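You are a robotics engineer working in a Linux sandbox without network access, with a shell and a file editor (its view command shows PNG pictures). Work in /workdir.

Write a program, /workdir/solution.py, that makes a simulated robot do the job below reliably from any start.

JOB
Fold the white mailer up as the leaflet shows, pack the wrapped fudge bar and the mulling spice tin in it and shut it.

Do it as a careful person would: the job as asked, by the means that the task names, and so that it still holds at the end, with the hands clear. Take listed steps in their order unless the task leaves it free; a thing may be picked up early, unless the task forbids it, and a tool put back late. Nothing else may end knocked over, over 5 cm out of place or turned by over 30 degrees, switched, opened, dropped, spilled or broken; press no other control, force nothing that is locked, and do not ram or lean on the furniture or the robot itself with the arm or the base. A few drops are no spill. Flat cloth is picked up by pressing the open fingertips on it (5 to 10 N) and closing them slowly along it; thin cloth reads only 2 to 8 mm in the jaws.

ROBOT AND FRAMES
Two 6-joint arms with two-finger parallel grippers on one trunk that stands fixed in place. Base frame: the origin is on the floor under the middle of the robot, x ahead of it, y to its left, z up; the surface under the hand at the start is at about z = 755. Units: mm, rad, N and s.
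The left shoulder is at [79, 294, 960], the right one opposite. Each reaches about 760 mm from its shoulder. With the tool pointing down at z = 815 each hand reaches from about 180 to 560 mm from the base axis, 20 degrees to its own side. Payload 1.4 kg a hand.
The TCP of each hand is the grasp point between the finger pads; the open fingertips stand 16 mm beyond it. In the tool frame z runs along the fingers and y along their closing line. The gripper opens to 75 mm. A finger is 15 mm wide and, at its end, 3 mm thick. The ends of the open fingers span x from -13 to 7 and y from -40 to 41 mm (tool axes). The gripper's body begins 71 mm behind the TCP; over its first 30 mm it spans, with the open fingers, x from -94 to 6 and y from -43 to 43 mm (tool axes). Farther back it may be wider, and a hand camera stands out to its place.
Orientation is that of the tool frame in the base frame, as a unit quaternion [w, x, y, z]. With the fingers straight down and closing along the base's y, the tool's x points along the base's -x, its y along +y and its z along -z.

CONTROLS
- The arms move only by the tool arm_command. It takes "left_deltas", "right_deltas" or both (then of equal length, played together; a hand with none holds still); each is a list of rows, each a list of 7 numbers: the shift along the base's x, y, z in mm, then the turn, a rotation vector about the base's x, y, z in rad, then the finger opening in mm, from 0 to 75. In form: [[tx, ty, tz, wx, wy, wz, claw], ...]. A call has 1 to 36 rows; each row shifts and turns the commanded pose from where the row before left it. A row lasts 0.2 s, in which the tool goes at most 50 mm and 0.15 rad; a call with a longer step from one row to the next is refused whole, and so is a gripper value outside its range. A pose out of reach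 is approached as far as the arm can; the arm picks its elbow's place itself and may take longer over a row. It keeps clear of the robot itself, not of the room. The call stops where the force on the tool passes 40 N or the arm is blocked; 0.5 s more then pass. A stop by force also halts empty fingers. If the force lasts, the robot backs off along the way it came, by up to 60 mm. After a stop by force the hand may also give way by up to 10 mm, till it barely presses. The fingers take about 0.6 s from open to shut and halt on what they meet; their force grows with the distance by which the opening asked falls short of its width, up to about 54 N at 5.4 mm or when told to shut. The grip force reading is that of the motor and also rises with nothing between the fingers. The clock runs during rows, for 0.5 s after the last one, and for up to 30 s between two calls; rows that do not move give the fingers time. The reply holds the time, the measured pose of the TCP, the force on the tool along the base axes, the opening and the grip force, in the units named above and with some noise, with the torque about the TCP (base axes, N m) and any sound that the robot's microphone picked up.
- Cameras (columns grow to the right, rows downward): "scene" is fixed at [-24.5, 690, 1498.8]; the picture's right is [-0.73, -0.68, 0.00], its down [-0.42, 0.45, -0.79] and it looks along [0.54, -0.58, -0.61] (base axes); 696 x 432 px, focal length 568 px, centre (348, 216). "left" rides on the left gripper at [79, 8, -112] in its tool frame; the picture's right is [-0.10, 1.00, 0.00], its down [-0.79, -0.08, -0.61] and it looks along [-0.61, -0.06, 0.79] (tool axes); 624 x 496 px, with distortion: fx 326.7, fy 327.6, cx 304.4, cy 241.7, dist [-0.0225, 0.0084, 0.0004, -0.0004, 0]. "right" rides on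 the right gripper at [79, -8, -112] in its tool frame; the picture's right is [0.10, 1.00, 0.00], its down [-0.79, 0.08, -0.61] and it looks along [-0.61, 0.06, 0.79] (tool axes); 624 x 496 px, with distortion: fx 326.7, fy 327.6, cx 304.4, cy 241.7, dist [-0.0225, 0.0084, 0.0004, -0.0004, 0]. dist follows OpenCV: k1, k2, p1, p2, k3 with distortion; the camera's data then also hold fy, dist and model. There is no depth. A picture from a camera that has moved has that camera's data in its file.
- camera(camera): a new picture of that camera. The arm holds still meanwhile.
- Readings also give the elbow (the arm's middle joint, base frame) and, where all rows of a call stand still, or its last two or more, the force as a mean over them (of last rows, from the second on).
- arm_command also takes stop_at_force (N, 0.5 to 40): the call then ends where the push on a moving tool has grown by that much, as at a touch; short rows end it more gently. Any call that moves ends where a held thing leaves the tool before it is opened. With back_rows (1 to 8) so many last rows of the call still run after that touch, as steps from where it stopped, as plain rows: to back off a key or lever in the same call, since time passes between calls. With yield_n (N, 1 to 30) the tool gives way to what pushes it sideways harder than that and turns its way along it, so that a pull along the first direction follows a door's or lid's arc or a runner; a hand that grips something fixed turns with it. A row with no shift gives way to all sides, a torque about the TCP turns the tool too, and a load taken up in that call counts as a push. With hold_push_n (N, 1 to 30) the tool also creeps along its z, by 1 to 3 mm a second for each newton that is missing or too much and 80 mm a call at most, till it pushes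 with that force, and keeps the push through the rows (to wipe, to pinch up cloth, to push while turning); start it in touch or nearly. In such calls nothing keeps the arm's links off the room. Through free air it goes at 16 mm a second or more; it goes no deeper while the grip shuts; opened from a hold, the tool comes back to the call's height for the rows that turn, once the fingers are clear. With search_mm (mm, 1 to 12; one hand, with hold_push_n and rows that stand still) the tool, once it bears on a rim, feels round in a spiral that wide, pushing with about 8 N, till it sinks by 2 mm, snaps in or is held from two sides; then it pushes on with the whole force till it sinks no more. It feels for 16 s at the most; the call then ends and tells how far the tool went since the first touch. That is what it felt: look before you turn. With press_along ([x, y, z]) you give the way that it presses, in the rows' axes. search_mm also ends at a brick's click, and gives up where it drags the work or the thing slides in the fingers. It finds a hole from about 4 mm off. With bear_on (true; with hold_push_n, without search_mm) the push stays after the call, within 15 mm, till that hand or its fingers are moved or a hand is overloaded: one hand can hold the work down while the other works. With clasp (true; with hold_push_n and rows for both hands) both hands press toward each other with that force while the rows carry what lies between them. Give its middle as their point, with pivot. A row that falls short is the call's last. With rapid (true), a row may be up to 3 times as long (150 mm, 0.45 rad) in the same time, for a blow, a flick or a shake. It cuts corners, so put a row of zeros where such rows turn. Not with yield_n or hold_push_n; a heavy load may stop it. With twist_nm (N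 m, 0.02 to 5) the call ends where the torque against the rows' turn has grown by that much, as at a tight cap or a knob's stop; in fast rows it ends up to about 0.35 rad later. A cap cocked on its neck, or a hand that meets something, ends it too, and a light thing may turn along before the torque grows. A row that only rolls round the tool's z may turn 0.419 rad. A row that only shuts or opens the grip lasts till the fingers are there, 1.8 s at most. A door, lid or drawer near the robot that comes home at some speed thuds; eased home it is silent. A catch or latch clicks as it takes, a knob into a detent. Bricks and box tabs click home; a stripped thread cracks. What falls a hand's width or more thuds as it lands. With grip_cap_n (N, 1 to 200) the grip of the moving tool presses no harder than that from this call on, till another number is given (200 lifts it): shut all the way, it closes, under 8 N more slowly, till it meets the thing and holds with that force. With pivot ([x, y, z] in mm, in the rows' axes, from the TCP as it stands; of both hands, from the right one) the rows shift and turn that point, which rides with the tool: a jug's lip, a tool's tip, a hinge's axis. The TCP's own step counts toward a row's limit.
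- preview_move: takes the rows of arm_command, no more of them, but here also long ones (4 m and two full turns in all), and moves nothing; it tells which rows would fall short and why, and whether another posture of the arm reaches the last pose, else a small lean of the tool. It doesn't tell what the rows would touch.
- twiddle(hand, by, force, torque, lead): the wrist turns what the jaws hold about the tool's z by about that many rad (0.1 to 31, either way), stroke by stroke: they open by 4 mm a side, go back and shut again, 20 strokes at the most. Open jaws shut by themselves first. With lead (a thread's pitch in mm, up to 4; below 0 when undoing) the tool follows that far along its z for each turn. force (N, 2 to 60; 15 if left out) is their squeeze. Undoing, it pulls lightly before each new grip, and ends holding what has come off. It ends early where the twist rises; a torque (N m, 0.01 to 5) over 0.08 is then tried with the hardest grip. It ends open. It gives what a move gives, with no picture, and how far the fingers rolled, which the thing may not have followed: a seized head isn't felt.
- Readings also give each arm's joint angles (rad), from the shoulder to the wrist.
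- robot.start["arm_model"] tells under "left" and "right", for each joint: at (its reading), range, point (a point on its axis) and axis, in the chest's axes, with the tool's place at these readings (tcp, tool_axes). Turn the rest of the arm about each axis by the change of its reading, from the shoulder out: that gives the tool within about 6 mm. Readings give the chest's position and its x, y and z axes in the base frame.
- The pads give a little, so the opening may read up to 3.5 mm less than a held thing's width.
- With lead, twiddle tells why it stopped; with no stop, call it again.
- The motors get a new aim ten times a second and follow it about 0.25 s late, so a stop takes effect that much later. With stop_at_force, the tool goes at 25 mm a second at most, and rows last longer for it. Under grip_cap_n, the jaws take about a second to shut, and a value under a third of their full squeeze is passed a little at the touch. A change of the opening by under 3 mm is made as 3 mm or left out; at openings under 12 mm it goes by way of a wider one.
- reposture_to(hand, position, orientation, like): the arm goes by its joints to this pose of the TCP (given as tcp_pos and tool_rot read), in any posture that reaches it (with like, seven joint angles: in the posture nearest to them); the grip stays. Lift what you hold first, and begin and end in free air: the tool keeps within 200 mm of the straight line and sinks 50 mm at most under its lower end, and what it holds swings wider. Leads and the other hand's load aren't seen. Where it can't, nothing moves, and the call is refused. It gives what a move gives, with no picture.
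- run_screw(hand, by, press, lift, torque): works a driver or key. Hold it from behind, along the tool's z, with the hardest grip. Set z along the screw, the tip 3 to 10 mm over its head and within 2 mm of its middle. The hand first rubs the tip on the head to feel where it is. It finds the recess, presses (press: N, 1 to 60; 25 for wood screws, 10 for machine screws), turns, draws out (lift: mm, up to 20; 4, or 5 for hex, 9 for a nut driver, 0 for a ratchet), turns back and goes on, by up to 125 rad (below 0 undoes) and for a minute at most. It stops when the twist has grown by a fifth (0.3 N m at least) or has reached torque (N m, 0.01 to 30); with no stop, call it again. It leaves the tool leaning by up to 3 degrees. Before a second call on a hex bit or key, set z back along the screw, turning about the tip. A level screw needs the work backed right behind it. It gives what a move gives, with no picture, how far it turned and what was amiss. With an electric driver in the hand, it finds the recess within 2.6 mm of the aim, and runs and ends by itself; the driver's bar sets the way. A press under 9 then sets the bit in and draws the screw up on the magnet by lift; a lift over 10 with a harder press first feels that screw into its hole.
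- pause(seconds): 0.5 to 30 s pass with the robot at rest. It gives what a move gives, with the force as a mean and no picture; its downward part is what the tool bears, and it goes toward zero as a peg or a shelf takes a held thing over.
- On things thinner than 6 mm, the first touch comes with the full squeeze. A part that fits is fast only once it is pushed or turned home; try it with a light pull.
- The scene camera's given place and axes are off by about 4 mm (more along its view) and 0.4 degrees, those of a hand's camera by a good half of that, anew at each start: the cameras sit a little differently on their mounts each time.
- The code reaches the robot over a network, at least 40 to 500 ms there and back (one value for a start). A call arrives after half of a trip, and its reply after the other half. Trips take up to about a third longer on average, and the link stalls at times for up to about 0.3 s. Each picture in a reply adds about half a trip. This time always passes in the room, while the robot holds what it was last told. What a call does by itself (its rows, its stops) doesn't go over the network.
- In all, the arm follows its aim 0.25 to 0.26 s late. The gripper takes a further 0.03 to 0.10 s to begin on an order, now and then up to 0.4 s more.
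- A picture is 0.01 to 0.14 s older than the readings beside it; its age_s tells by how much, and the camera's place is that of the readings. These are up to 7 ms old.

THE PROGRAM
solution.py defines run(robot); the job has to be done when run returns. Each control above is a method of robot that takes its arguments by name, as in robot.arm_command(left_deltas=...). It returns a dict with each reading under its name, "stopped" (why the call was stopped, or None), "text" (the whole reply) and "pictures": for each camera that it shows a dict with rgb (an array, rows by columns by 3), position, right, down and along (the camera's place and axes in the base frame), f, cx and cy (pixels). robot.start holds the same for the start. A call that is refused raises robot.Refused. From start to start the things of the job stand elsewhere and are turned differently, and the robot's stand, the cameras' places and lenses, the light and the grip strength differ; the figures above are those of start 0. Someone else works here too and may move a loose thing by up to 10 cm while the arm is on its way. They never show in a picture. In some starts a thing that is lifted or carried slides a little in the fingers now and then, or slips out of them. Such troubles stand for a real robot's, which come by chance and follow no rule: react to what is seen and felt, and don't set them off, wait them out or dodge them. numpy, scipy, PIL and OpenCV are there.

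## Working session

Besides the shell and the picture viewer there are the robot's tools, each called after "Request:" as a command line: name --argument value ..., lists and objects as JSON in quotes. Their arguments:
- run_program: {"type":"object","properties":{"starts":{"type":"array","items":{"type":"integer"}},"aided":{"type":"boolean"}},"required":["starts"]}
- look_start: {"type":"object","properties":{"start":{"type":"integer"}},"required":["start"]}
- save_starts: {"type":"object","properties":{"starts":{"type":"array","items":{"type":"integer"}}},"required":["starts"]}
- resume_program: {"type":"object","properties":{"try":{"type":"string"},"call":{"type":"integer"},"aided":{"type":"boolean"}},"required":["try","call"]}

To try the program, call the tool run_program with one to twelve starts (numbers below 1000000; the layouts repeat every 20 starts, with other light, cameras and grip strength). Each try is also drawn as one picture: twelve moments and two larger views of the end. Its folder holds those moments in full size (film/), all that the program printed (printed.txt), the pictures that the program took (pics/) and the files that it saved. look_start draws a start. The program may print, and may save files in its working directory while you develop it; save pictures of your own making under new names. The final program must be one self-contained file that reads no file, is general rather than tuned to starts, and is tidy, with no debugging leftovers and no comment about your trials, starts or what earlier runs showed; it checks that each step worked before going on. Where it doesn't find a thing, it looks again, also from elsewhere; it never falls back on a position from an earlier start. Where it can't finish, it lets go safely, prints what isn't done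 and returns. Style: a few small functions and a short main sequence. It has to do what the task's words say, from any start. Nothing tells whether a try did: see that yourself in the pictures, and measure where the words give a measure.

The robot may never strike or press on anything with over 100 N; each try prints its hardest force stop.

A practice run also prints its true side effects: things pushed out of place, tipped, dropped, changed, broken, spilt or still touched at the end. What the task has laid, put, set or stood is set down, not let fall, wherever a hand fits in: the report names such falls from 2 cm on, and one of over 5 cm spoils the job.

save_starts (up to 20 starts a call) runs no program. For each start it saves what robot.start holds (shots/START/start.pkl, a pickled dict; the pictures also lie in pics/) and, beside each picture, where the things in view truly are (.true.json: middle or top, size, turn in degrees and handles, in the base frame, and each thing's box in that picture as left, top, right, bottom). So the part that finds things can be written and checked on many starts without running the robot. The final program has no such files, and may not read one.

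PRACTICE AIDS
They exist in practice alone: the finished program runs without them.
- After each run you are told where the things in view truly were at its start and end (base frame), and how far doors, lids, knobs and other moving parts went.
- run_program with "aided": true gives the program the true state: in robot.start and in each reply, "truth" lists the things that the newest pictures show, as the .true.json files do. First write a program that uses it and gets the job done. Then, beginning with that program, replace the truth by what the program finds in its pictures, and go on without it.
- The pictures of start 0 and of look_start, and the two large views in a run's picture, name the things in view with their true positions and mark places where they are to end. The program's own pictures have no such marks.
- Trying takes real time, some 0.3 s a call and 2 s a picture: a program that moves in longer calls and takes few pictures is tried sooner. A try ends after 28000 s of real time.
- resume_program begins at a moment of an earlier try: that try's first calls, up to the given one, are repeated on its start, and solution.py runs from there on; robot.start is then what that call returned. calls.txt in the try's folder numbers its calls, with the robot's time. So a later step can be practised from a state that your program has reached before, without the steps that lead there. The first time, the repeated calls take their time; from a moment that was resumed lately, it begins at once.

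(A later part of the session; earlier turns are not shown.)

```bash
cd /workdir && cat core.py
```

```text
import cv2
import numpy as np
from scipy.ndimage import map_coordinates
from scipy.optimize import least_squares
from scipy.spatial.transform import Rotation

SIDES = {'left': 1, 'right': -1}
TABLE = 755.0
CARD = 3.0


# ---------------------------------------------------------------- geometry

def vec(*a):
    return np.array(a, float)


def unit(v):
    return v / np.linalg.norm(v, axis=-1, keepdims=True)


def turn(v):
    return cv2.Rodrigues(np.asarray(v, float))[0]


def turn_of(R):
    return Rotation.from_matrix(R).as_rotvec()


def rx(deg):
    return turn([np.radians(deg), 0, 0])


def ry(deg):
    return turn([0, np.radians(deg), 0])


def rz(deg):
    return turn([0, 0, np.radians(deg)])


def rigid(R=np.eye(3), p=(0, 0, 0)):
    T = np.eye(4)
    T[:3, :3], T[:3, 3] = R, p
    return T


def apply(T, P):
    return np.asarray(P, float) @ T[:3, :3].T + T[:3, 3]


def inv(T):
    return rigid(T[:3, :3].T, -T[:3, :3].T @ T[:3, 3])


def blend(A, B, f):
    R = turn(f * turn_of(B[:3, :3] @ A[:3, :3].T)) @ A[:3, :3]
    return rigid(R, A[:3, 3] + f * (B[:3, 3] - A[:3, 3]))


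DOWN = np.diag([-1.0, 1.0, -1.0])


# ---------------------------------------------------------------- the robot

JOINTS = [0, 1, 3, 4, 5, 6]
MOUNT = {'left': rigid(turn(np.radians([-28.45, -31.35, 91.77])), (79.5, 7.9, -112.2)),
         'right': rigid(turn(np.radians([-30.58, -27.70, 81.11])), (79.3, -7.6, -111.5))}
JOINT_STIFFNESS = vec(80, 80, 80, 10, 10, 10)
JOINT_LAG = np.radians([[-0.17, -0.5, -0.7, -0.18, -0.35, -0.25], [0.17, 0.75, 0.18, 0.48, 0.3, 0.25]])
TIP = vec(6, 0, 15)
FINGER_EDGE = vec((8.3, 15.2, -35.8), (8.1, 6.3, -13.9), (8.0, 1.4, 15.0), (8.5, 0, 15.3), (-4.9, 0, 12.3),
                  (-26.3, 0, -12))
FINGER_PARTS = [vec((8.5, 0, 15.3), (8, 1.4, 15), (-5, 0, 12.3), (8, 6.3, -14), (8, 0, -14), (-28, 0, -14),
                    (-28, 5, -14)),
                vec((8, 6.3, -14), (8, 0, -14), (-28, 0, -14), (8, 26, -64), (8, 0, -64), (-75, 0, -64),
                    (-75, 26, -64))]
HAND_BODY = vec(*[(x, y, z) for x in (-94, 10) for y in (-48, 48) for z in (-60, -125)])


class Arm:
    """One arm: its kinematics, the errors of its readings and the pose it was last told."""

    def __init__(self, side, start):
        model = start['arm_model'][side]
        chest = vec(*start['chest position'])
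        self.side, self.sign = side, SIDES[side]
        self.home = np.array(model['at'])[JOINTS]
        self.limits = np.array(model['range'])[JOINTS]
        self.points = np.array(model['point'])[JOINTS] + chest
        self.axes = unit(np.array(model['axis'])[JOINTS])
        self.rest = rigid(Rotation.from_matrix(np.array(model['tool_axes']).T).as_matrix(), model['tcp'] + chest)
        self.offsets, self.shift = np.zeros(6), np.zeros(3)
        self.mount = MOUNT[side].copy()
        self.lag = JOINT_LAG.copy()
        self.read(start)
        self.grip = self.width
        self.restart()
        self.unsure = False

    def read(self, reply):
        w, *xyz = reply[self.side + '_tool_rot']
        self.reading = rigid(Rotation.from_quat([*xyz, w]).as_matrix(), reply[self.side + '_tcp_pos'])
        self.q = self.solve(self.reading, np.array(reply[self.side + '_joint angles'])[JOINTS])
        self.width = reply[self.side + '_width']
        self.force = np.array(reply[self.side + '_wrist_force'])

    def restart(self):
        """After a stop, the robot takes the measured pose as its command."""
        self.told, self.aim, self.push = self.reading, self.pose(), np.zeros((2, 3))
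        self.wanted, self.loaded, self.rising = self.q, self.q, np.zeros(6, int)
        self.unsure = True

    def chain(self, q):
        T, points, axes = np.eye(4), [], []
        for point, axis, angle in zip(self.points, self.axes, q - self.home):
            points.append(apply(T, point))
            axes.append(T[:3, :3] @ axis)
            R = turn(axis * angle)
            T = T @ rigid(R, point - R @ point)
        return T @ self.rest, np.array(points), np.array(axes)

    def solve(self, goal, q):
        weight = vec(1, 1, 1, 200, 200, 200)
        for _ in range(40):
            T, points, axes = self.chain(q)
            miss = weight * np.r_[goal[:3, 3] - T[:3, 3], turn_of(goal[:3, :3] @ T[:3, :3].T)]
            if np.abs(miss).max() < 0.03:
                return q
            J = weight[:, None] * np.vstack([np.cross(axes, T[:3, 3] - points).T, axes.T])
            step = np.linalg.solve(J.T @ J + 30 * np.eye(6), J.T @ miss)
            q = np.clip(q + step * min(1, 0.3 / np.abs(step).max()), *(self.limits + [-0.3, 0.3]).T)
        raise Stuck(f'the {self.side} hand cannot reach {goal[:3, 3].round()}')

    def true(self, q):
        """Where the tool really is at these joint readings."""
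        return rigid(p=self.shift) @ self.chain(q + self.offsets)[0]

    def pose(self):
        return self.true(self.q) @ rigid(p=TIP)

    def joints_for(self, pose, q):
        return self.solve(rigid(p=-self.shift) @ pose @ rigid(p=-TIP), q + self.offsets) - self.offsets

    def row(self, pose, push, grip):
        """The next row: it leads the soft joints by their friction and by what the push bends them."""
        self.aim, self.push, self.grip = pose, push, grip
        self.wanted = self.joints_for(pose, self.wanted)
        T, points, axes = self.chain(self.wanted)
        torques = np.cross(axes, apply(T, TIP) - points) @ push[0] + axes @ push[1]
        loaded = self.wanted + torques / 1000 / JOINT_STIFFNESS
        self.rising = np.where(np.abs(loaded - self.loaded) > 4e-4, loaded > self.loaded, self.rising)
        self.loaded = loaded
        q = np.clip(loaded + self.lag[self.rising, range(6)], *(self.limits + [0.02, -0.02]).T)
        T, before = self.chain(q)[0], self.told
        shift, spin = T[:3, 3] - before[:3, 3], turn_of(T[:3, :3] @ before[:3, :3].T)
        shift, spin = shift / max(1, np.linalg.norm(shift) / 49), spin / max(1, np.linalg.norm(spin) / 0.148)
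        self.told = rigid(turn(spin) @ before[:3, :3], before[:3, 3] + shift)
        return [*shift.tolist(), *spin.tolist(), float(grip)]

    def felt(self):
        """The force that the fingertips exert, from how far the joints trail."""
        T, points, axes = self.chain(self.q)
        bend = np.cross(axes, apply(T, TIP) - points) / 1000 / JOINT_STIFFNESS[:, None]
        return np.linalg.lstsq(bend, self.loaded - self.q, rcond=None)[0]

    def learn_lag(self):
        if self.unsure:
            wanted, self.unsure = self.chain(self.wanted)[0], False
            self.told = rigid(self.reading[:3, :3] @ wanted[:3, :3].T @ self.told[:3, :3],
                              self.told[:3, 3] + (self.reading - wanted)[:3, 3])
            return
        miss = np.clip(self.wanted - self.q, -0.01, 0.01)
        self.lag[self.rising, range(6)] += 0.8 * miss
        self.rising = np.where(np.abs(miss) > 1e-3, miss > 0, self.rising)


class Stuck(Exception):
    pass


# ---------------------------------------------------------------- pictures

class View:
    """One picture with its lens and the pose of its camera."""

    def __init__(self, picture):
        self.rgb = picture['rgb']
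        axes = np.column_stack([picture['right'], picture['down'], picture['along']])
        self.given = rigid(Rotation.from_matrix(axes).as_matrix(), picture['position'])
        self.pose = self.given
        self.focal = vec(picture['f'], picture.get('fy', picture['f']))
        self.centre = vec(picture['cx'], picture['cy'])
        self.dist = np.array(picture.get('dist', np.zeros(5)), float)
        self.white = cv2.GaussianBlur(self.rgb.min(-1).astype('f4'), (0, 0), 0.7)
        self.hidden = np.zeros(self.white.shape, 'u1')

    def project(self, P, pose=None):
        Q = apply(inv(self.pose if pose is None else pose), P)
        xy = Q[..., :2] / np.maximum(Q[..., 2:], 5)
        r = np.minimum((xy ** 2).sum(-1, keepdims=True), 2)
        return self.centre + self.focal * xy * (1 + r * (self.dist[0] + r * self.dist[1]))

    def hide(self, P, margin=5):
        if apply(inv(self.pose), P)[:, 2].max() > 5:
            hull = cv2.convexHull(np.clip(self.project(P), -5000, 5000).astype('i4'))
            cv2.fillConvexPoly(self.hidden, hull, 1)
            cv2.polylines(self.hidden, [hull], True, 1, 2 * margin)

    def find_edges(self, P, outward, along, reach, pose=None, image=None):
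        """For points on model edges: the nearest bright-to-dark step, its normal and its strength."""
        uv = self.project(P, pose)
        t = unit(self.project(P + 0.1 * along, pose) - uv + 1e-9)
        n = np.stack([t[:, 1], -t[:, 0]], 1)
        n *= np.sign(np.sum(n * (self.project(P + 0.1 * outward, pose) - uv), 1))[:, None]
        s = np.arange(-reach - 1, reach + 1.1, 0.5)
        at = (uv[:, None] + n[:, None] * s[:, None]).T[::-1].transpose(0, 2, 1)
        line = map_coordinates(self.white if image is None else image, at, order=1, mode='nearest')
        free = map_coordinates(self.hidden, at, order=0, cval=1) == 0
        drop, s = (line[:, :-2] - line[:, 2:]) * free[:, 1:-1], s[1:-1]
        k = np.clip(np.argmax(drop * (1 - 0.5 * np.abs(s) / (reach + 1)), 1), 1, len(s) - 2)
        a, b, c = (drop[np.arange(len(P)), k + d] for d in (-1, 0, 1))
        found = s[k] + 0.5 * np.clip(0.5 * (a - c) / np.minimum(a - 2 * b + c, -1e-6), -1, 1)
        return uv + n * found[:, None], n, b * free[:, len(s) // 2 + 1]


def along_lines(points, spacing):
    """Points at even spacing on a polyline, with its direction there."""
    P, T = [], []
    for a, b in zip(points[:-1], points[1:]):
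        n = max(1, int(np.linalg.norm(b - a) / spacing))
        P += [a + f * (b - a) for f in (np.arange(n) + 0.5) / n]
        T += [unit(b - a)] * n
    return np.array(P), np.array(T)


def hand_parts(tool, width):
    fingers = [part * (1, s, 1) + (0, s * width / 2, 0) for s in (1, -1) for part in FINGER_PARTS]
    return [apply(tool, part) for part in fingers + [HAND_BODY]]


def fit_mount(view, arm):
    """The shift of a hand's camera on its mount, from the outline of the open fingers."""
    lines = [along_lines(FINGER_EDGE * (1, s, 1) + (0, s * arm.width / 2, 0), 1.5) for s in (1, -1)]
    P = np.vstack([p for p, _ in lines])
    T = np.vstack([lines[0][1], -lines[1][1]])
    base = MOUNT[arm.side]
    outward = np.cross(T, P - base[:3, 3])
    dark = -cv2.GaussianBlur(view.rgb.max(-1).astype('f4'), (0, 0), 0.6)
    x = np.zeros(3)
    for reach in (14, 8, 4, 2.5):
        uv, n, strength = view.find_edges(P, -unit(outward), T, reach, rigid(p=x) @ base, dark)
        good = strength > 6

        def misses(x):
            return np.r_[np.sum((view.project(P, rigid(p=x) @ base) - uv) * n, 1)[good], x * 0.05]
        x = least_squares(misses, x, loss='cauchy', f_scale=reach / 5).x
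    return x, good.mean(), np.median(np.abs(misses(x)))


# ---------------------------------------------------------------- the mailer

def mirrored(half):
    return half + [(x, -y) for x, y in half[::-1]]


def mailer_panels():
    """name: (parent, point on the crease, axis of the fold, outline of the free edges), flat on the table."""
    ear = [(57.3, 87), (57.3, 133), (60.5, 137), (98, 137), (113, 112), (114, 87)]
    wing = [(118, 79), (121, 92), (127, 101), (137, 111), (150, 122), (162, 131), (196, 131), (215, 79)]
    front = [(-54, 86.5), (-116, 86.5), (-116, 10.5), (-108.5, 7.5), (-105.5, 0.1)]
    flap = [(220, 74), (257, 74), (265, 72.5), (271, 68), (275.5, 62), (277, 54)]
    panels = {'base': (None, (0, 0), (1, 0, 0), mirrored([(-54, 88), (54, 88)])),
              'front': ('base', (-54, 0), (0, 1, 0), mirrored(front)),
              'back': ('base', (54, 0), (0, -1, 0), mirrored([(54, 86.5), (115, 86.5)])),
              'lid': ('back', (115, 0), (0, -1, 0), mirrored([(115, 78), (220, 78)])),
              'flap': ('lid', (220, 0), (0, -1, 0), mirrored(flap))}
    for side, s in SIDES.items():
        for name, parent, crease, outline in (
                ('front ear', 'front', 85.3, [(-x, y) for x, y in ear]),
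                ('back ear', 'back', 85.3, ear),
                ('wing', 'lid', 77.3, wing),
                ('outer', 'base', 88.3, [(56, 88), (56, 150), (-56, 150), (-56, 88)]),
                ('top', side + ' outer', 149.4, [(52, 150), (52, 156), (-52, 156), (-52, 150)]),
                ('inner', side + ' top', 155.6, [(52, 156), (49.5, 218), (-49.5, 218), (-52, 156)])):
            panels[f'{side} {name}'] = (parent, (0, s * crease), (s, 0, 0), [(x, s * y) for x, y in outline])
    return panels


PANELS = mailer_panels()
SLOTS = [[(x, y), (x, y + 4.5), (x + 22.3, y + 4.5), (x + 22.3, y)] for x in (17.8, -40.1) for y in (80.5, -85)]


def cut_edges():
    """Points on the cut edges of the flat blank: their panel, place, direction and outward normal."""
    owner, P, T, N = [], [], [], []
    outlines = [(name, panel[3], 1) for name, panel in PANELS.items() if name not in ('base', 'back', 'lid')]
    for name, outline, sense in outlines + [('base', slot + slot[:1], -1) for slot in SLOTS]:
        points = np.c_[outline, np.zeros(len(outline))]
        p, t = along_lines(points, 3)
        n = np.cross(t, (0, 0, 1)) * sense * np.sign(cv2.contourArea(np.float32(outline), True))
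        free = np.ones(len(p), bool)
        for other, panel in PANELS.items():
            if other != name and (panel[0] == name or other == PANELS[name][0]) and sense > 0:
                free &= ~inside(panel[3], p + 2 * n)
        owner += [name] * free.sum()
        P, T, N = P + list(p[free]), T + list(t[free]), N + list(n[free])
    return np.array(owner), np.array(P), np.array(T), np.array(N)


def inside(outline, P):
    a = np.array(outline, float)
    b = np.roll(a, -1, 0)
    x, y = P[..., :1], P[..., 1:2]
    crossing = ((a[:, 1] > y) != (b[:, 1] > y)) & (
        x < a[:, 0] + (y - a[:, 1]) * (b[:, 0] - a[:, 0]) / (b[:, 1] - a[:, 1] + 1e-12))
    return crossing.sum(-1) % 2 == 1


EDGE_OWNER, EDGE_POINTS, EDGE_ALONG, EDGE_OUT = cut_edges()
EDGE_PANEL = np.array([list(PANELS).index(name) for name in EDGE_OWNER])


def panel_poses(angles):
    """Each panel's map from the flat blank to the mailer's frame; angles in degrees."""
    poses = {None: np.eye(4)}
    for name, (parent, crease, axis, _) in PANELS.items():
        R, pivot = turn(np.radians(angles.get(name, 0)) * vec(*axis)), vec(*crease, CARD / 2)
        poses[name] = poses[parent] @ rigid(R, pivot - R @ pivot)
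    del poses[None]
    return poses


def seen_edges(eye, angles):
    """Indices and flat places of the edge points that an eye sees, on the faces turned to it."""
    poses = panel_poses(angles)
    stack = np.array(list(poses.values()))[EDGE_PANEL]
    height = np.array([apply(inv(T), eye)[2] for T in poses.values()])[EDGE_PANEL]
    flat = EDGE_POINTS + np.outer(height > CARD / 2, (0, 0, CARD))
    P = np.einsum('nij,nj->ni', stack[:, :3, :3], flat) + stack[:, :3, 3]
    seen = np.abs(height) > 0.08 * np.linalg.norm(P - eye, axis=1)
    for name, T in poses.items():
        a, b = apply(inv(T), eye) - (0, 0, CARD / 2), apply(inv(T), P) - (0, 0, CARD / 2)
        f = a[2] / (a[2] - b[:, 2] + 1e-9)
        seen &= ~((f > 0) & (f < 0.99) & (EDGE_OWNER != name) & inside(PANELS[name][3], a + f[:, None] * (b - a)))
    return np.flatnonzero(seen), flat[seen]


def edge_points(index, flat, angles, directions=False):
    stack = np.array(list(panel_poses(angles).values()))[EDGE_PANEL[index]]
    P, N, T = (np.einsum('nij,nj->ni', stack[:, :3, :3], v) for v in (flat, EDGE_OUT[index], EDGE_ALONG[index]))
    return (P + stack[:, :3, 3], N, T) if directions else P + stack[:, :3, 3]


def fit_mailer(view, camera, angles, sigma, free={}, reaches=(16, 10, 6, 3, 2)):
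    """Fit the camera's pose in the mailer's frame, and the free creases, to the edges in a picture.

    sigma holds how far the camera may shift (mm) and turn (degrees) along and about the mailer's axes."""
    names = list(free)
    spread = np.r_[sigma, [free[name] for name in names]]
    pivot = apply(camera, (0, 0, 140))

    def state(x):
        R = turn(np.radians(x[3:6]))
        return rigid(R, pivot + x[:3] - R @ pivot) @ camera, {**angles, **{
            name: angles.get(name, 0) + d for name, d in zip(names, x[6:])}}

    x = np.zeros(len(spread))
    for reach in reaches:
        pose, now = state(x)
        index, flat = seen_edges(pose[:3, 3], now)
        P, N, T = edge_points(index, flat, now, True)
        uv, n, strength = view.find_edges(P, N, T, reach, pose)
        good = (strength > 10) & (apply(inv(pose), P)[:, 2] > 25)

        def misses(x):
            pose, now = state(x)
            return np.sum((view.project(edge_points(index[good], flat[good], now), pose) - uv[good]) * n[good], 1)
        for _ in range(3):
            r = misses(x)
            J = np.column_stack([(misses(x + d) - r) / 0.01 for d in 0.01 * np.eye(len(x))])
            weight = 0.3 / (1 + (r / max(0.6, reach / 5)) ** 2)
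            H = J.T @ (weight[:, None] * J) + np.diag(spread ** -2.0)
            x = x - np.linalg.solve(H, J.T @ (weight * r) + x / spread ** 2)
    close = np.abs(misses(x)) < 1.2
    return *state(x), close.sum(), np.sqrt(np.diag(np.linalg.inv(H)))


# ---------------------------------------------------------------- moving and looking

class Bench:
    """Both arms and the mailer. Poses given to it are those of the fingertips, in the mailer's frame."""

    def __init__(self, robot):
        self.robot = robot
        self.arms = {side: Arm(side, robot.start) for side in SIDES}
        self.mailer = rigid()
        self.angles = {}

    def tip(self, side):
        return inv(self.mailer) @ self.arms[side].pose()

    def aim(self, side):
        return inv(self.mailer) @ self.arms[side].aim

    def move(self, left=(), right=(), step=30, grip={}, **options):
        """Take the hands through their waypoints together; a waypoint is a pose, or a pose with the force to
        exert there and that force's lever."""
        paths = {side: path for side, path in (('left', left), ('right', right)) if len(path) or side in grip}
        rows = {side: [] for side in paths}
        for k in range(max(1, *map(len, paths.values()))):
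            legs = {}
            for side, path in paths.items():
                arm = self.arms[side]
                goal, push = arm.aim, arm.push
                if k < len(path):
                    point = path[k] if isinstance(path[k], tuple) else (path[k],)
                    goal, force, lever = *point, *np.zeros((3 - len(point), 3))
                    goal, push = self.mailer @ goal, np.array([force, np.cross(lever, force)]) @ self.mailer[:3, :3].T
                legs[side] = arm.aim, goal, arm.push, push
            n = max(row_count(*leg, step) for leg in legs.values())
            for side, (A, B, a, b) in legs.items():
                arm = self.arms[side]
                width = np.take(grip.get(side, arm.grip), k, mode='clip')
                rows[side] += [arm.row(blend(A, B, f), a + f * (b - a), width) for f in np.arange(1, n + 1) / n]
        return self.send(rows, **options)

    def send(self, rows, **options):
        count = max(map(len, rows.values()))
        for first in range(0, count, 36):
            reply = self.robot.arm_command(**{side + '_deltas': part[first:first + 36]
                                              for side, part in rows.items()}, **options)
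            for arm in self.arms.values():
                arm.read(reply)
            if reply['stopped'] or 'out of reach' in reply['text']:
                for side in rows:
                    self.arms[side].restart()
                return reply['stopped'] or 'out of reach'

    def settle(self, *sides, within=1.0):
        """In free air, make up for what is left of the joints' friction."""
        for _ in range(3):
            off = [side for side in sides if np.linalg.norm((self.aim(side) - self.tip(side))[:3, 3]) > within]
            if not off:
                break
            for side in off:
                self.arms[side].learn_lag()
            self.move(**{side: [self.aim(side)] for side in off})

    def look(self, side):
        view = View(self.robot.camera(camera=side)['pictures'][side])
        if side in SIDES:
            arm = self.arms[side]
            view.q = arm.solve(view.given @ inv(MOUNT[side]), arm.q)
            view.pose = arm.true(view.q) @ arm.mount
            for part in hand_parts(arm.true(view.q), arm.width):
                view.hide(part)
        for other, arm in self.arms.items():
            if other != side:
                for part in hand_parts(arm.true(arm.q), arm.width):
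                    view.hide(part, 8)
        return view


def row_count(A, B, a, b, step):
    spin = np.linalg.norm(turn_of(B[:3, :3] @ A[:3, :3].T))
    return int(np.ceil(max(np.linalg.norm(B[:3, 3] - A[:3, 3]) / step, spin / 0.11, np.linalg.norm(b[0] - a[0]) / 3, 0.5)))


def hand(p, yaw=0, pitch=0, roll=0):
    """A fingertip pose. Unturned, the fingers point down and the camera looks ahead; pitch lifts the fingers
    that way, roll swings them to the left of it, and yaw turns all that about the vertical."""
    return rigid(rz(yaw) @ rx(roll) @ ry(-pitch) @ DOWN, p)


def calibrate(bench, sightings):
    """Fit the joints' offsets and the mailer's place to camera poses seen against the flat blank."""
    arms, start = bench.arms, bench.mailer

    def misses(x):
        bench.mailer = rigid(p=(*x[12:14], 0)) @ start @ rigid(rz(x[14]))
        arms['left'].offsets, arms['right'].offsets = np.radians(x[:12]).reshape(2, 6)
        out = [x[:12] / 3, x[12:15] / 30]
        for side, view, camera in sightings:
            arm = arms[side]
            model = arm.true(view.q) @ rigid(p=TIP)
            seen = bench.mailer @ camera @ inv(arm.mount) @ rigid(p=TIP)
            out += [seen[:3, 3] - model[:3, 3], np.degrees(turn_of(seen[:3, :3] @ model[:3, :3].T)) / 0.35]
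        return np.concatenate(out)
    result = least_squares(misses, np.zeros(15), loss='soft_l1', f_scale=1.5, diff_step=None)
    return misses(result.x)[15:].reshape(-1, 6)
```

```bash
cd /workdir && cat exp_common.py && cat dev.py
```

```text
import sys; sys.path.insert(0,'/workdir')
import core as C
from core import *
from dev import *
def calib(b):
    t=[x for x in things(b.robot.start['truth']) if x['name']=='white mailer'][0]
    b.mailer=rigid(p=(*t['centre'][:2],TABLE)); S=[]
    home={h:b.aim(h) for h in SIDES}
    for h,s in SIDES.items():
        a=b.arms[h]
        for k,T in enumerate([hand((-50,s*20,95),-s*10),hand((0,s*110,70),-s*80,15),hand((40,s*60,50),-s*20,10,-s*25),hand((-20,s*130,60),-s*40,30)]):
            b.move(**{h:[T]}); e=(b.tip(h)-T)[:3,3]; b.settle(h); print('err',e,(b.tip(h)-T)[:3,3],b.robot.n)
            v=snap(b,h,'cal')
            if k==0:
                v.hidden,hid=v.hidden*0,v.hidden
                x,*q=fit_mount(v,a); print('mount',x,q); a.mount=rigid(p=x)@MOUNT[h]; v.hidden=hid
            cam,_,n,sd=fit_mailer(v,inv(b.mailer)@v.pose,{},[15,15,15,4,4,4],reaches=(40,30,20,12,6,3,2)); S.append((h,v,cam)); print(h,k,n,sd)
        b.move(**{h:[hand((-20,s*250,130),-s*30)]})
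    print(calibrate(b,S)); print(b.mailer[:3,3],np.degrees(turn_of(b.mailer[:3,:3])),[np.degrees(a.offsets) for a in b.arms.values()])
    for a in b.arms.values(): a.aim=a.true(a.wanted)@rigid(p=TIP)
def seen_tip(b,h,tag='',free={}):
    v=snap(b,h,tag); cam,ang,n,sd=fit_mailer(v,inv(b.mailer)@v.pose,b.angles,[4,4,3,1,1,1],free)
    return cam@inv(b.arms[h].mount)@rigid(p=TIP),n,sd
NAME={1:'left',-1:'right'}
def H(s,p,yaw=0,pitch=0,roll=0,w=0):
    """Left-hand pose mirrored for side s; with w, the point is the outer finger's tip."""
    return hand((p[0],s*p[1],p[2]),s*yaw,pitch,s*roll)@rigid(p=(0,-s*w/2,0))
def go(b,paths,grip={},**k): return b.move(**{NAME[s]:p for s,p in paths.items()},grip={NAME[s]:w for s,w in grip.items()},**k)
def tp(b,tag,*ss):
    print(b.robot.n,tag,*[f"{NAME[s][0]}{b.tip(NAME[s])[:3,3]} F{b.arms[NAME[s]].felt()}/{np.linalg.norm(b.arms[NAME[s]].force):.0f}" for s in ss],'|',brief(b.robot.truth))
def true_mailer(b):
    t={x['name']:x for x in things(b.robot.truth)}; m=t['white mailer']
    return rigid(rz(m['yaw']+90),(*m['centre'][:2],TABLE))
def sync(b):
    if not hasattr(b,'gauge'): b.gauge=b.mailer@inv(true_mailer(b))
    b.mailer=b.gauge@true_mailer(b); b.angles.update(angles_of(b.robot.truth))
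def hold(b,s,T,force=15,both={}):
    h=NAME[s]
    go(b,{s:[rigid(p=(0,0,30))@T,rigid(p=(0,0,7))@T],**both},{s:0}); go(b,{s:[T,(T,(0,0,-force))]},step=5)
def unhold(b,s,up=60):
    T=b.aim(NAME[s]); go(b,{s:[T,rigid(p=(0,0,up))@T]})
def peel(b,s,hinge,out,radius,R,top=50,push=7,name=None,w=40):
    h=NAME[s]; hinge,out=vec(*hinge,1),vec(*out,0); off=rigid(p=(0,w/2*np.sign(-R[:3,1]@out),0))
    def L(a,gap=0,dz=0): t=np.radians(a); return rigid(R[:3,:3],hinge+out*(radius*np.cos(t)+gap)+(0,0,radius*np.sin(t)+dz))@off
    def P(a): return (L(a),-out*push*np.interp(a,[0,20,50],[1,1,.3]))
    for k in range(4):
        go(b,{s:[L(0,9,25),L(0,7,8)]},{s:w}); b.settle(h)
        go(b,{s:[L(0,5),(L(0,4),(0,0,-2)),(L(0),-out*push+(0,0,-3))]},step=4); log=[]
        def lead(): d=(b.tip(h)-b.aim(h))[:3,3]; log.append(f"{d} {brief(b.robot.truth).split('t0')[-1]}"); return -d@out
        lead()
        for lo,hi in((2,20),(20,35),(35,top)):
            go(b,{s:[P(a) for a in np.linspace(lo,hi,4)]},step=3)
            if lead()>16: break
        else:
            go(b,{s:[L(top-5),L(top-20,12)]},step=10); lead(); print('peel ok',*log,sep=' | '); return True
        go(b,{s:[L(hi,0,15)]}); print('peel slip',*log,sep=' | ')
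def drag(b,goal,spots={1:(0,120),-1:(0,-120)},force=5):
    """goal: new mailer pose in the base frame"""
    Ts={s:hand((*p,3),-s*30,0) for s,p in spots.items()}
    go(b,{s:[rigid(p=(0,0,50))@T,rigid(p=(0,0,7))@T] for s,T in Ts.items()},{s:0 for s in Ts})
    D=inv(b.mailer)@goal; F=vec(0,0,-force); G=F+.45*force*unit(D[:3,3])
    go(b,{s:[T,(T,F),(T,G),(D@T,G),(D@T,F/2)] for s,T in Ts.items()},step=12); tp(b,'dragged',*Ts)
    go(b,{s:[D@T,rigid(p=(0,0,70))@D@T] for s,T in Ts.items()})
def pinch_peel(b,s,hinge,out,radius,yaw,pitch=0,top=38,press=16,split=False):
    h=NAME[s]; out=vec(*out,0); axis=np.cross(out,(0,0,1)); R0=hand((0,0,0),yaw,pitch)[:3,:3]
    W=min(75,radius+16); A=vec(*hinge,3)+out*(radius+4.5-W); w=radius+6
    def P(phi,w,dz=0,F=0,lever=1):
        R=turn(axis*np.radians(phi)); return rigid(R@R0,A+R@out*w/2+(0,0,dz)),(0,0,-F),-R@out*w/2*lever
    go(b,{s:[P(-3,W,30),P(-3,W,8)]},{s:W},grip_cap_n=200); b.settle(h)
    go(b,{s:[P(-3,W),P(-3,W,0,3,0)]},step=4)
    A=A+out*(W-4.5-w)/2
    go(b,{s:[P(-3,w,0,3,0)]*2},{s:w}); tp(b,f'closed {b.arms[h].width} {b.robot.last[h+"_finger_force"]}',s)
    go(b,{s:[P(-3,w,0,press,.6)]*3+[P(-3,w-1,0,press,.6)]*3},{s:[w]*3+[w-3.2]*3}); tp(b,f'pressed {b.arms[h].width} {b.robot.last[h+"_finger_force"]}',s)
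    legs=[(4,3.2),(11,3.2),(18,6.4),(25,6.4),(32,9.6),(top,9.6)]
    for part in([[l] for l in legs] if split else [legs]):
        go(b,{s:[P(a,w-1-d/2,0,press) for a,d in part]},{s:[w-d for a,d in part]}); tp(b,f'{part[-1]} w{b.arms[h].width} {b.robot.last[h+"_finger_force"]}',s)
    snap(b,h,'top')
    go(b,{s:[P(top*.8,w-6,0,5),P(top*.6,W,0,1),P(top*.5,W,8)]},{s:W}); T=b.aim(h)
    go(b,{s:[rigid(p=out*4+(0,0,40))@T]}); tp(b,'off',s); sync(b)
def hold_side(b,s,force=24,y=178):
    T=H(s,(0,y,3),-90,35)
    go(b,{s:[rigid(p=(0,0,50))@T,rigid(p=(0,0,7))@T]},{s:75}); go(b,{s:[T,(T,(0,0,-force))]},step=5)
def torque(a,rest=0,k=6): return k*np.clip(a-rest,0,.3*a+12)
def behind(a,rest=0,rad=0,y=None,r=None,R=-52):
    r=r or np.interp(a,[10,55,85],[112,105,95]); y=y or np.interp(a,[10,70],[82,72])
    t=np.radians(a); T=H(1,(54+r*np.cos(t)+2*np.sin(t),y,r*np.sin(t)-2*np.cos(t)+4),0,0,R)
    f=(torque(a,rest)+30*np.cos(t))/r; rad=rad*f
    return T,vec(-f*np.sin(t)-rad*np.cos(t),-1.5*max(0,1-a/80),f*np.cos(t)-rad*np.sin(t))
def lift_lid(b):
    s=1; R=-52
    hold(b,-1,H(-1,(-10,30,3),-80,35),15)
    go(b,{s:[H(s,(170,160,30),0,0,R),H(s,(170,142,9),0,0,R)]},{s:0}); b.settle('left')
    go(b,{s:[H(s,(170,130,5),0,0,R),(H(s,(168,84,5),0,0,R),(0,-s*2,0))]},step=6); tp(b,'in',s)
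    go(b,{s:[behind(a) for a in range(5,91,7)]},step=8); tp(b,'up',s)
    go(b,{s:[behind(a,46,y=78) for a in(75,65,55,45)]+[behind(33,46,y=100)[0],behind(30,46,y=175)[0]]},step=12); tp(b,'down',s)
    unhold(b,-1)
def front_arc(b,top=145,rest=18,y=65):
    s=1; w=30
    def F(a,gap=0,dz=0,rest=rest):
        t=np.radians(a); r=62 if a<=90 else 49
        p=vec(-54-r*np.cos(t)-1.5*np.sin(t)-gap,y,1.5+r*np.sin(t)-1.5*np.cos(t)-13*(a<=90)+dz); p[2]=max(p[2],3)
        f=vec(min(5,torque(a,rest)/62/np.sin(t)),0,0) if a<=90 else torque(a,rest)/r*vec(np.sin(t),0,np.cos(t))
        return H(s,p,-90,25,0,-w),f
    go(b,{s:[F(rest,10,40)[0],F(rest,9)[0]]},{s:w}); b.settle('left')
    last=rest
    for a in(40,60,90,110,130,top):
        go(b,{s:[F(x) for x in np.linspace(last,a,4)]},step=6); last=a; tp(b,f'front {a}',s)
        if a in(90,top): snap(b,'left',f'{a}')
    go(b,{s:[F(a,rest=88) for a in(130,115,100,90,80)]+[F(80,15)[0],F(80,15,50)[0]]},step=10); tp(b,'front off',s)
def on(name,point,angles):
    T=panel_poses(angles)[name]; return apply(T,point),T[:3,2],T[:3,0]
def back_pt(a,rest=0,y=70,gain=1):
    r=np.interp(a,[30,90],[88,80]); M=torque(a,rest)*gain
    p,n,u=on('lid',(54+r,y,-2.5),{'back':a,'lid':M*(r-61)/r/5.4})
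    return H(1,p,0,0,-52),M/r*(n-u*np.interp(a,[70,95],[.35,0]))
def bear(b,s):
    h=NAME[s]; go(b,{s:[(b.aim(h),b.mailer[:3,:3].T@b.arms[h].felt())]})
def drag2(b,goal,force=5,y=170):
    Ts={s:H(s,(-15,y,3),-90,22) for s in(1,-1)}
    go(b,{s:[rigid(p=(0,0,50))@T,rigid(p=(0,0,7))@T] for s,T in Ts.items()},{s:0 for s in Ts})
    D=inv(b.mailer)@goal; F=vec(0,0,-force); G=F+.45*force*unit(D[:3,3])
    go(b,{s:[T,(T,F),(T,G),(D@T,G),(D@T,F/2)] for s,T in Ts.items()},step=12); tp(b,'dragged',*Ts)
    go(b,{s:[D@T,rigid(p=(0,0,70))@D@T] for s,T in Ts.items()}); sync(b)
def wait(b,t):
    while t>0: b.robot.pause(seconds=min(30,t)); t-=30
def front_pt(a,rest=0,y=-55,gap=0,dz=0):
    f=np.interp(a,[80,100],[0,1]); M=.75*torque(a,rest)
    e=on('front',(-116,y,0),{'front':a})[0]+(-4-gap+3,0,-12+dz); e[2]=max(e[2],3)
    p,n,u=on('front',(-104,y,-2),{'front':a})
    Fe=vec(min(5,M/62/np.sin(np.radians(a))),0,0)
    return H(1,e*(1-f)+p*f,-90,25,0)if 0 else rigid(ry(-np.interp(a,[20,100],[25,10]))@H(1,(0,0,0),-90,28)[:3,:3],e*(1-f)+p*f),Fe*(1-f)+f*n*M/50
def fix(b,s,tag='fix',free={}):
    """dev: correct the arm's shift so that its model agrees with the picture"""
    h=NAME[s]; S,n,sd=seen_tip(b,h,tag,free); d=(S-b.tip(h))[:3,3]; a=b.arms[h]
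    print(b.robot.n,'fix',d,np.degrees(turn_of(S[:3,:3]@b.tip(h)[:3,:3].T)),n,sd[:3]); d=b.mailer[:3,:3]@d
    a.shift=a.shift+d; a.aim=rigid(p=d)@a.aim
def pp(b,s,hinge,out,radius,yaw=0,pitch=10,top=38,press=20,back=7,look=True):
    h=NAME[s]; w=radius+back; W=min(75,w+9); out=vec(*out,0); axis=np.cross(out,(0,0,1)); R0=hand((0,0,0),yaw,pitch)[:3,:3]
    def P(phi,w,dz=0,F=0,lever=1,more=0):
        R=turn(axis*np.radians(phi)); return rigid(R@R0,vec(*hinge,3+dz)-(back+more)*out+R@out*w/2),(0,0,-F),-R@out*w/2*lever
    def log(t): tp(b,f'{t} w{b.arms[h].width} {b.robot.last[h+"_finger_force"]}',s)
    go(b,{s:[P(-4,W,35)]},{s:W},grip_cap_n=200)
    if look: fix(b,s)
    go(b,{s:[P(-4,W,8)]}); b.settle(h)
    go(b,{s:[P(-4,W),P(-4,W,0,4,0)]},step=4); log('down')
    go(b,{s:[P(-4,w,0,4,0)]*2},{s:w-1}); log('closed')
    go(b,{s:[P(-4,w,0,press,.4)]}); go(b,{s:[P(-4,w-1,0,press,.4)]*4},{s:w-10},grip_cap_n=12); log('pressed')
    for part in((4,12,20),(29,top)): go(b,{s:[P(a,w-1-a/10,0,press) for a in part]}); log(part[-1])
    wait(b,4)
    go(b,{s:[P(top*.8,w-6,0,5),P(top*.6,W,0,1),P(top*.5,W,8)]},{s:W},grip_cap_n=200); T=b.aim(h)
    go(b,{s:[rigid(p=out*4+(0,0,40))@T]}); tp(b,'off',s); sync(b)
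def side_front(a,rest=0,y=None):
    M=.75*torque(a,rest); r=50
    p,n,u=on('front',(-54-r,y or np.interp(a,[10,70],[82,76]),-2.5),{'front':a}); p[2]=max(p[2],5)
    return H(1,p+(np.interp(a,[20,90],[0,-9]),0,0),0,0,-52),M/r*n+(0,-1*max(0,1-a/80),0)
def hold_wide(b,s,x,y,force=22):
    T=H(s,(x,y,3),-90,38); go(b,{s:[rigid(p=(0,0,50))@T,rigid(p=(0,0,7))@T]},{s:75}); go(b,{s:[T,(T,(0,0,-force))]},step=5)
def park(b,*ss): go(b,{s:[H(s,(-30,190,90),-90,22)] for s in ss})
def ear_pt(b,s,end,a,rest=0,gap=0,dz=0,gain=1):
    e={'front':-1,'back':1}[end]; name=f'{NAME[s]} {end} ear'; d=42
    p,n,u=on(name,(e*(54+32),s*(85.3+d),-2.5-gap),{**b.angles,name:a})
    pitch,roll=(np.interp(a,[-10,70,155],t) for t in {'front':((42,55,52),(14,14,0)),'back':((53,55,30),(-14,29,33))}[end])
    return rigid(H(s,(0,0,0),-90,pitch,roll)[:3,:3],p+(0,0,dz)),n*gain*min(65,25+(a-rest))*(a>rest)/d
def overview(b,s,tag='over'):
    go(b,{s:[H(s,(-30,150,120),-90,5)]},{s:75}); snap(b,NAME[s],tag); sync(b); tp(b,tag)
def fold_ear(b,s,end,top=158):
    name=f'{NAME[s]} {end} ear'; r=b.angles.get(name,0)
    T=ear_pt(b,s,end,r,r,gap=12)[0]
    go(b,{s:[H(s,(-20,215,85),-90,40),rigid(p=(0,s*45,10))@T,T]},{s:0})
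    go(b,{s:[ear_pt(b,s,end,a,r) for a in np.linspace(r,90,8)]},step=8); tp(b,'ear 90',s)
    go(b,{s:[ear_pt(b,s,end,a,r) for a in np.linspace(100,top,5)]},step=8); wait(b,6); tp(b,f'ear top {ear_pt(b,s,end,top)[0][:3,3]}',s)
    go(b,{s:[ear_pt(b,s,end,a,99,gain=.5) for a in(140,120,100,80)]+[rigid(p=(0,s*60,30))@ear_pt(b,s,end,75)[0]]},step=12); tp(b,'ear off',s)
"""Development helpers (not part of the final program)."""
import pickle, os, glob, copy, traceback
import numpy as np
np.set_printoptions(precision=1,suppress=True,linewidth=200)
SHORT={'front wall':'front','back wall':'back','tuck flap':'flap','lid':'lid'}
for s in('left','right'):
    SHORT.update({f'{s} front ear':f'{s} front ear',f'{s} back ear':f'{s} back ear',f'{s} lid wing':f'{s} wing',f'{s} outer wall':f'{s} outer',f'{s} wall top':f'{s} top',f'{s} inner wall':f'{s} inner'})
def things(t): return t['things'] if isinstance(t,dict) else (t or [])
def angles_of(t):
    T={SHORT[x['name'][13:]]:x for x in things(t) if x['name'][13:] in SHORT}; A={k:x['now'] for k,x in T.items()}
    for end,e in(('front',-1),('back',1)):
        for k,x in T.items():
            if end+' ear' in k and end not in A: v=np.array(x['axis'])*(1 if 'left' in k else -1)*e; A[end]=float(np.degrees(np.arctan2(v[2],e*np.sign(v[0])*np.hypot(*v[:2]))))
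    return A
def ab(n): return ''.join(w[0] for w in n.split()).upper() if ' ' in n else n
def brief(t):
    m=[x for x in things(t) if x['name']=='white mailer']
    return (f"M{m[0]['centre'][0]:.0f},{m[0]['centre'][1]:.0f},{m[0]['centre'][2]-756:.0f} y{m[0]['yaw']+90:.0f} t{m[0]['tilt']} " if m else '')+' '.join(f'{ab(k)}={v:.0f}' for k,v in sorted(angles_of(t).items()) if abs(v)>.5)
class Spy:
    """Wraps the robot: counts calls, keeps pictures and truth."""
    def __init__(s,robot,n=0): s._r=robot; s.start=robot.start; s.Refused=robot.Refused; s.n=n; s.log=[]; s.last=robot.start; s.tag=''; s.truth=robot.start.get('truth'); s.bench=None
    def __getattr__(s,name):
        def f(**kw):
            r=getattr(s._r,name)(**kw); s.n+=1
            if r.get('truth'): s.truth=r['truth']
            if name=='camera':
                b=s.bench
                s.log.append(dict(tag=f'{s.n} {s.tag}',cam=kw['camera'],pic=r['pictures'][kw['camera']],truth=r.get('truth'),state=None if b is None else state(b)))
            else:
                s.last=r
                if r.get('stopped'): print('  STOP',s.n,r['stopped'])
                for l in r['text'].split('\n'):
                    if name!='preview_move' and any(w in l.lower() for w in('sound','click','short','thud','reach')): print('  TEXT',s.n,l[:40],l[-130:] if len(l)>40 else '')
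            return r
        return f
def state(b): return copy.deepcopy({k:(v if k!='arms' else {h:a.__dict__ for h,a in v.items()}) for k,v in b.__dict__.items() if k!='robot'})
def restore(C,st,robot=None):
    b=C.Bench.__new__(C.Bench); b.__dict__.update(copy.deepcopy(st)); b.robot=robot; arms={}
    for h,d in b.arms.items():
        a=C.Arm.__new__(C.Arm); a.__dict__.update(d); arms[h]=a
        a.__dict__.setdefault('unsure',False)
        if a.push.ndim==1: a.push=np.array([a.push,np.zeros(3)])
    b.arms=arms; return b
def mark(b,name):
    pickle.dump((b.robot.n,state(b)),open(f'ck_{name}.pkl','wb')); print('MARK',name,'call',b.robot.n,'t',b.robot.last['time_s'])
def resume(C,robot,run,name):
    n,st=pickle.load(open(glob.glob(f'/workdir/runs/{run:03d}_*/ck_{name}.pkl')[0],'rb'))
    spy=Spy(robot,n); b=restore(C,st,spy); spy.bench=b; return b
def fresh(C,robot):
    spy=Spy(robot); b=C.Bench(spy); spy.bench=b; return b
def finish(b): pickle.dump(b.robot.log,open('log.pkl','wb'))
def snap(b,cam,tag):
    b.robot.tag=tag; v=b.look(cam); b.robot.tag=''; return v
def say(b,tag,*sides):
    print(b.robot.n,tag,*[f"{h[0]} tip{b.tip(h)[:3,3]} aim{b.aim(h)[:3,3]} F{b.arms[h].force} w{b.arms[h].width:.0f}" for h in sides],'|',brief(b.robot.truth))
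def guarded(f,b):
    import sys
    out=sys.stdout; sys.stdout=open('out.txt','w',buffering=1)
    try: f(b)
    except Exception: traceback.print_exc(file=sys.stdout)
    mark(b,'end'); finish(b); sys.stdout=out
```

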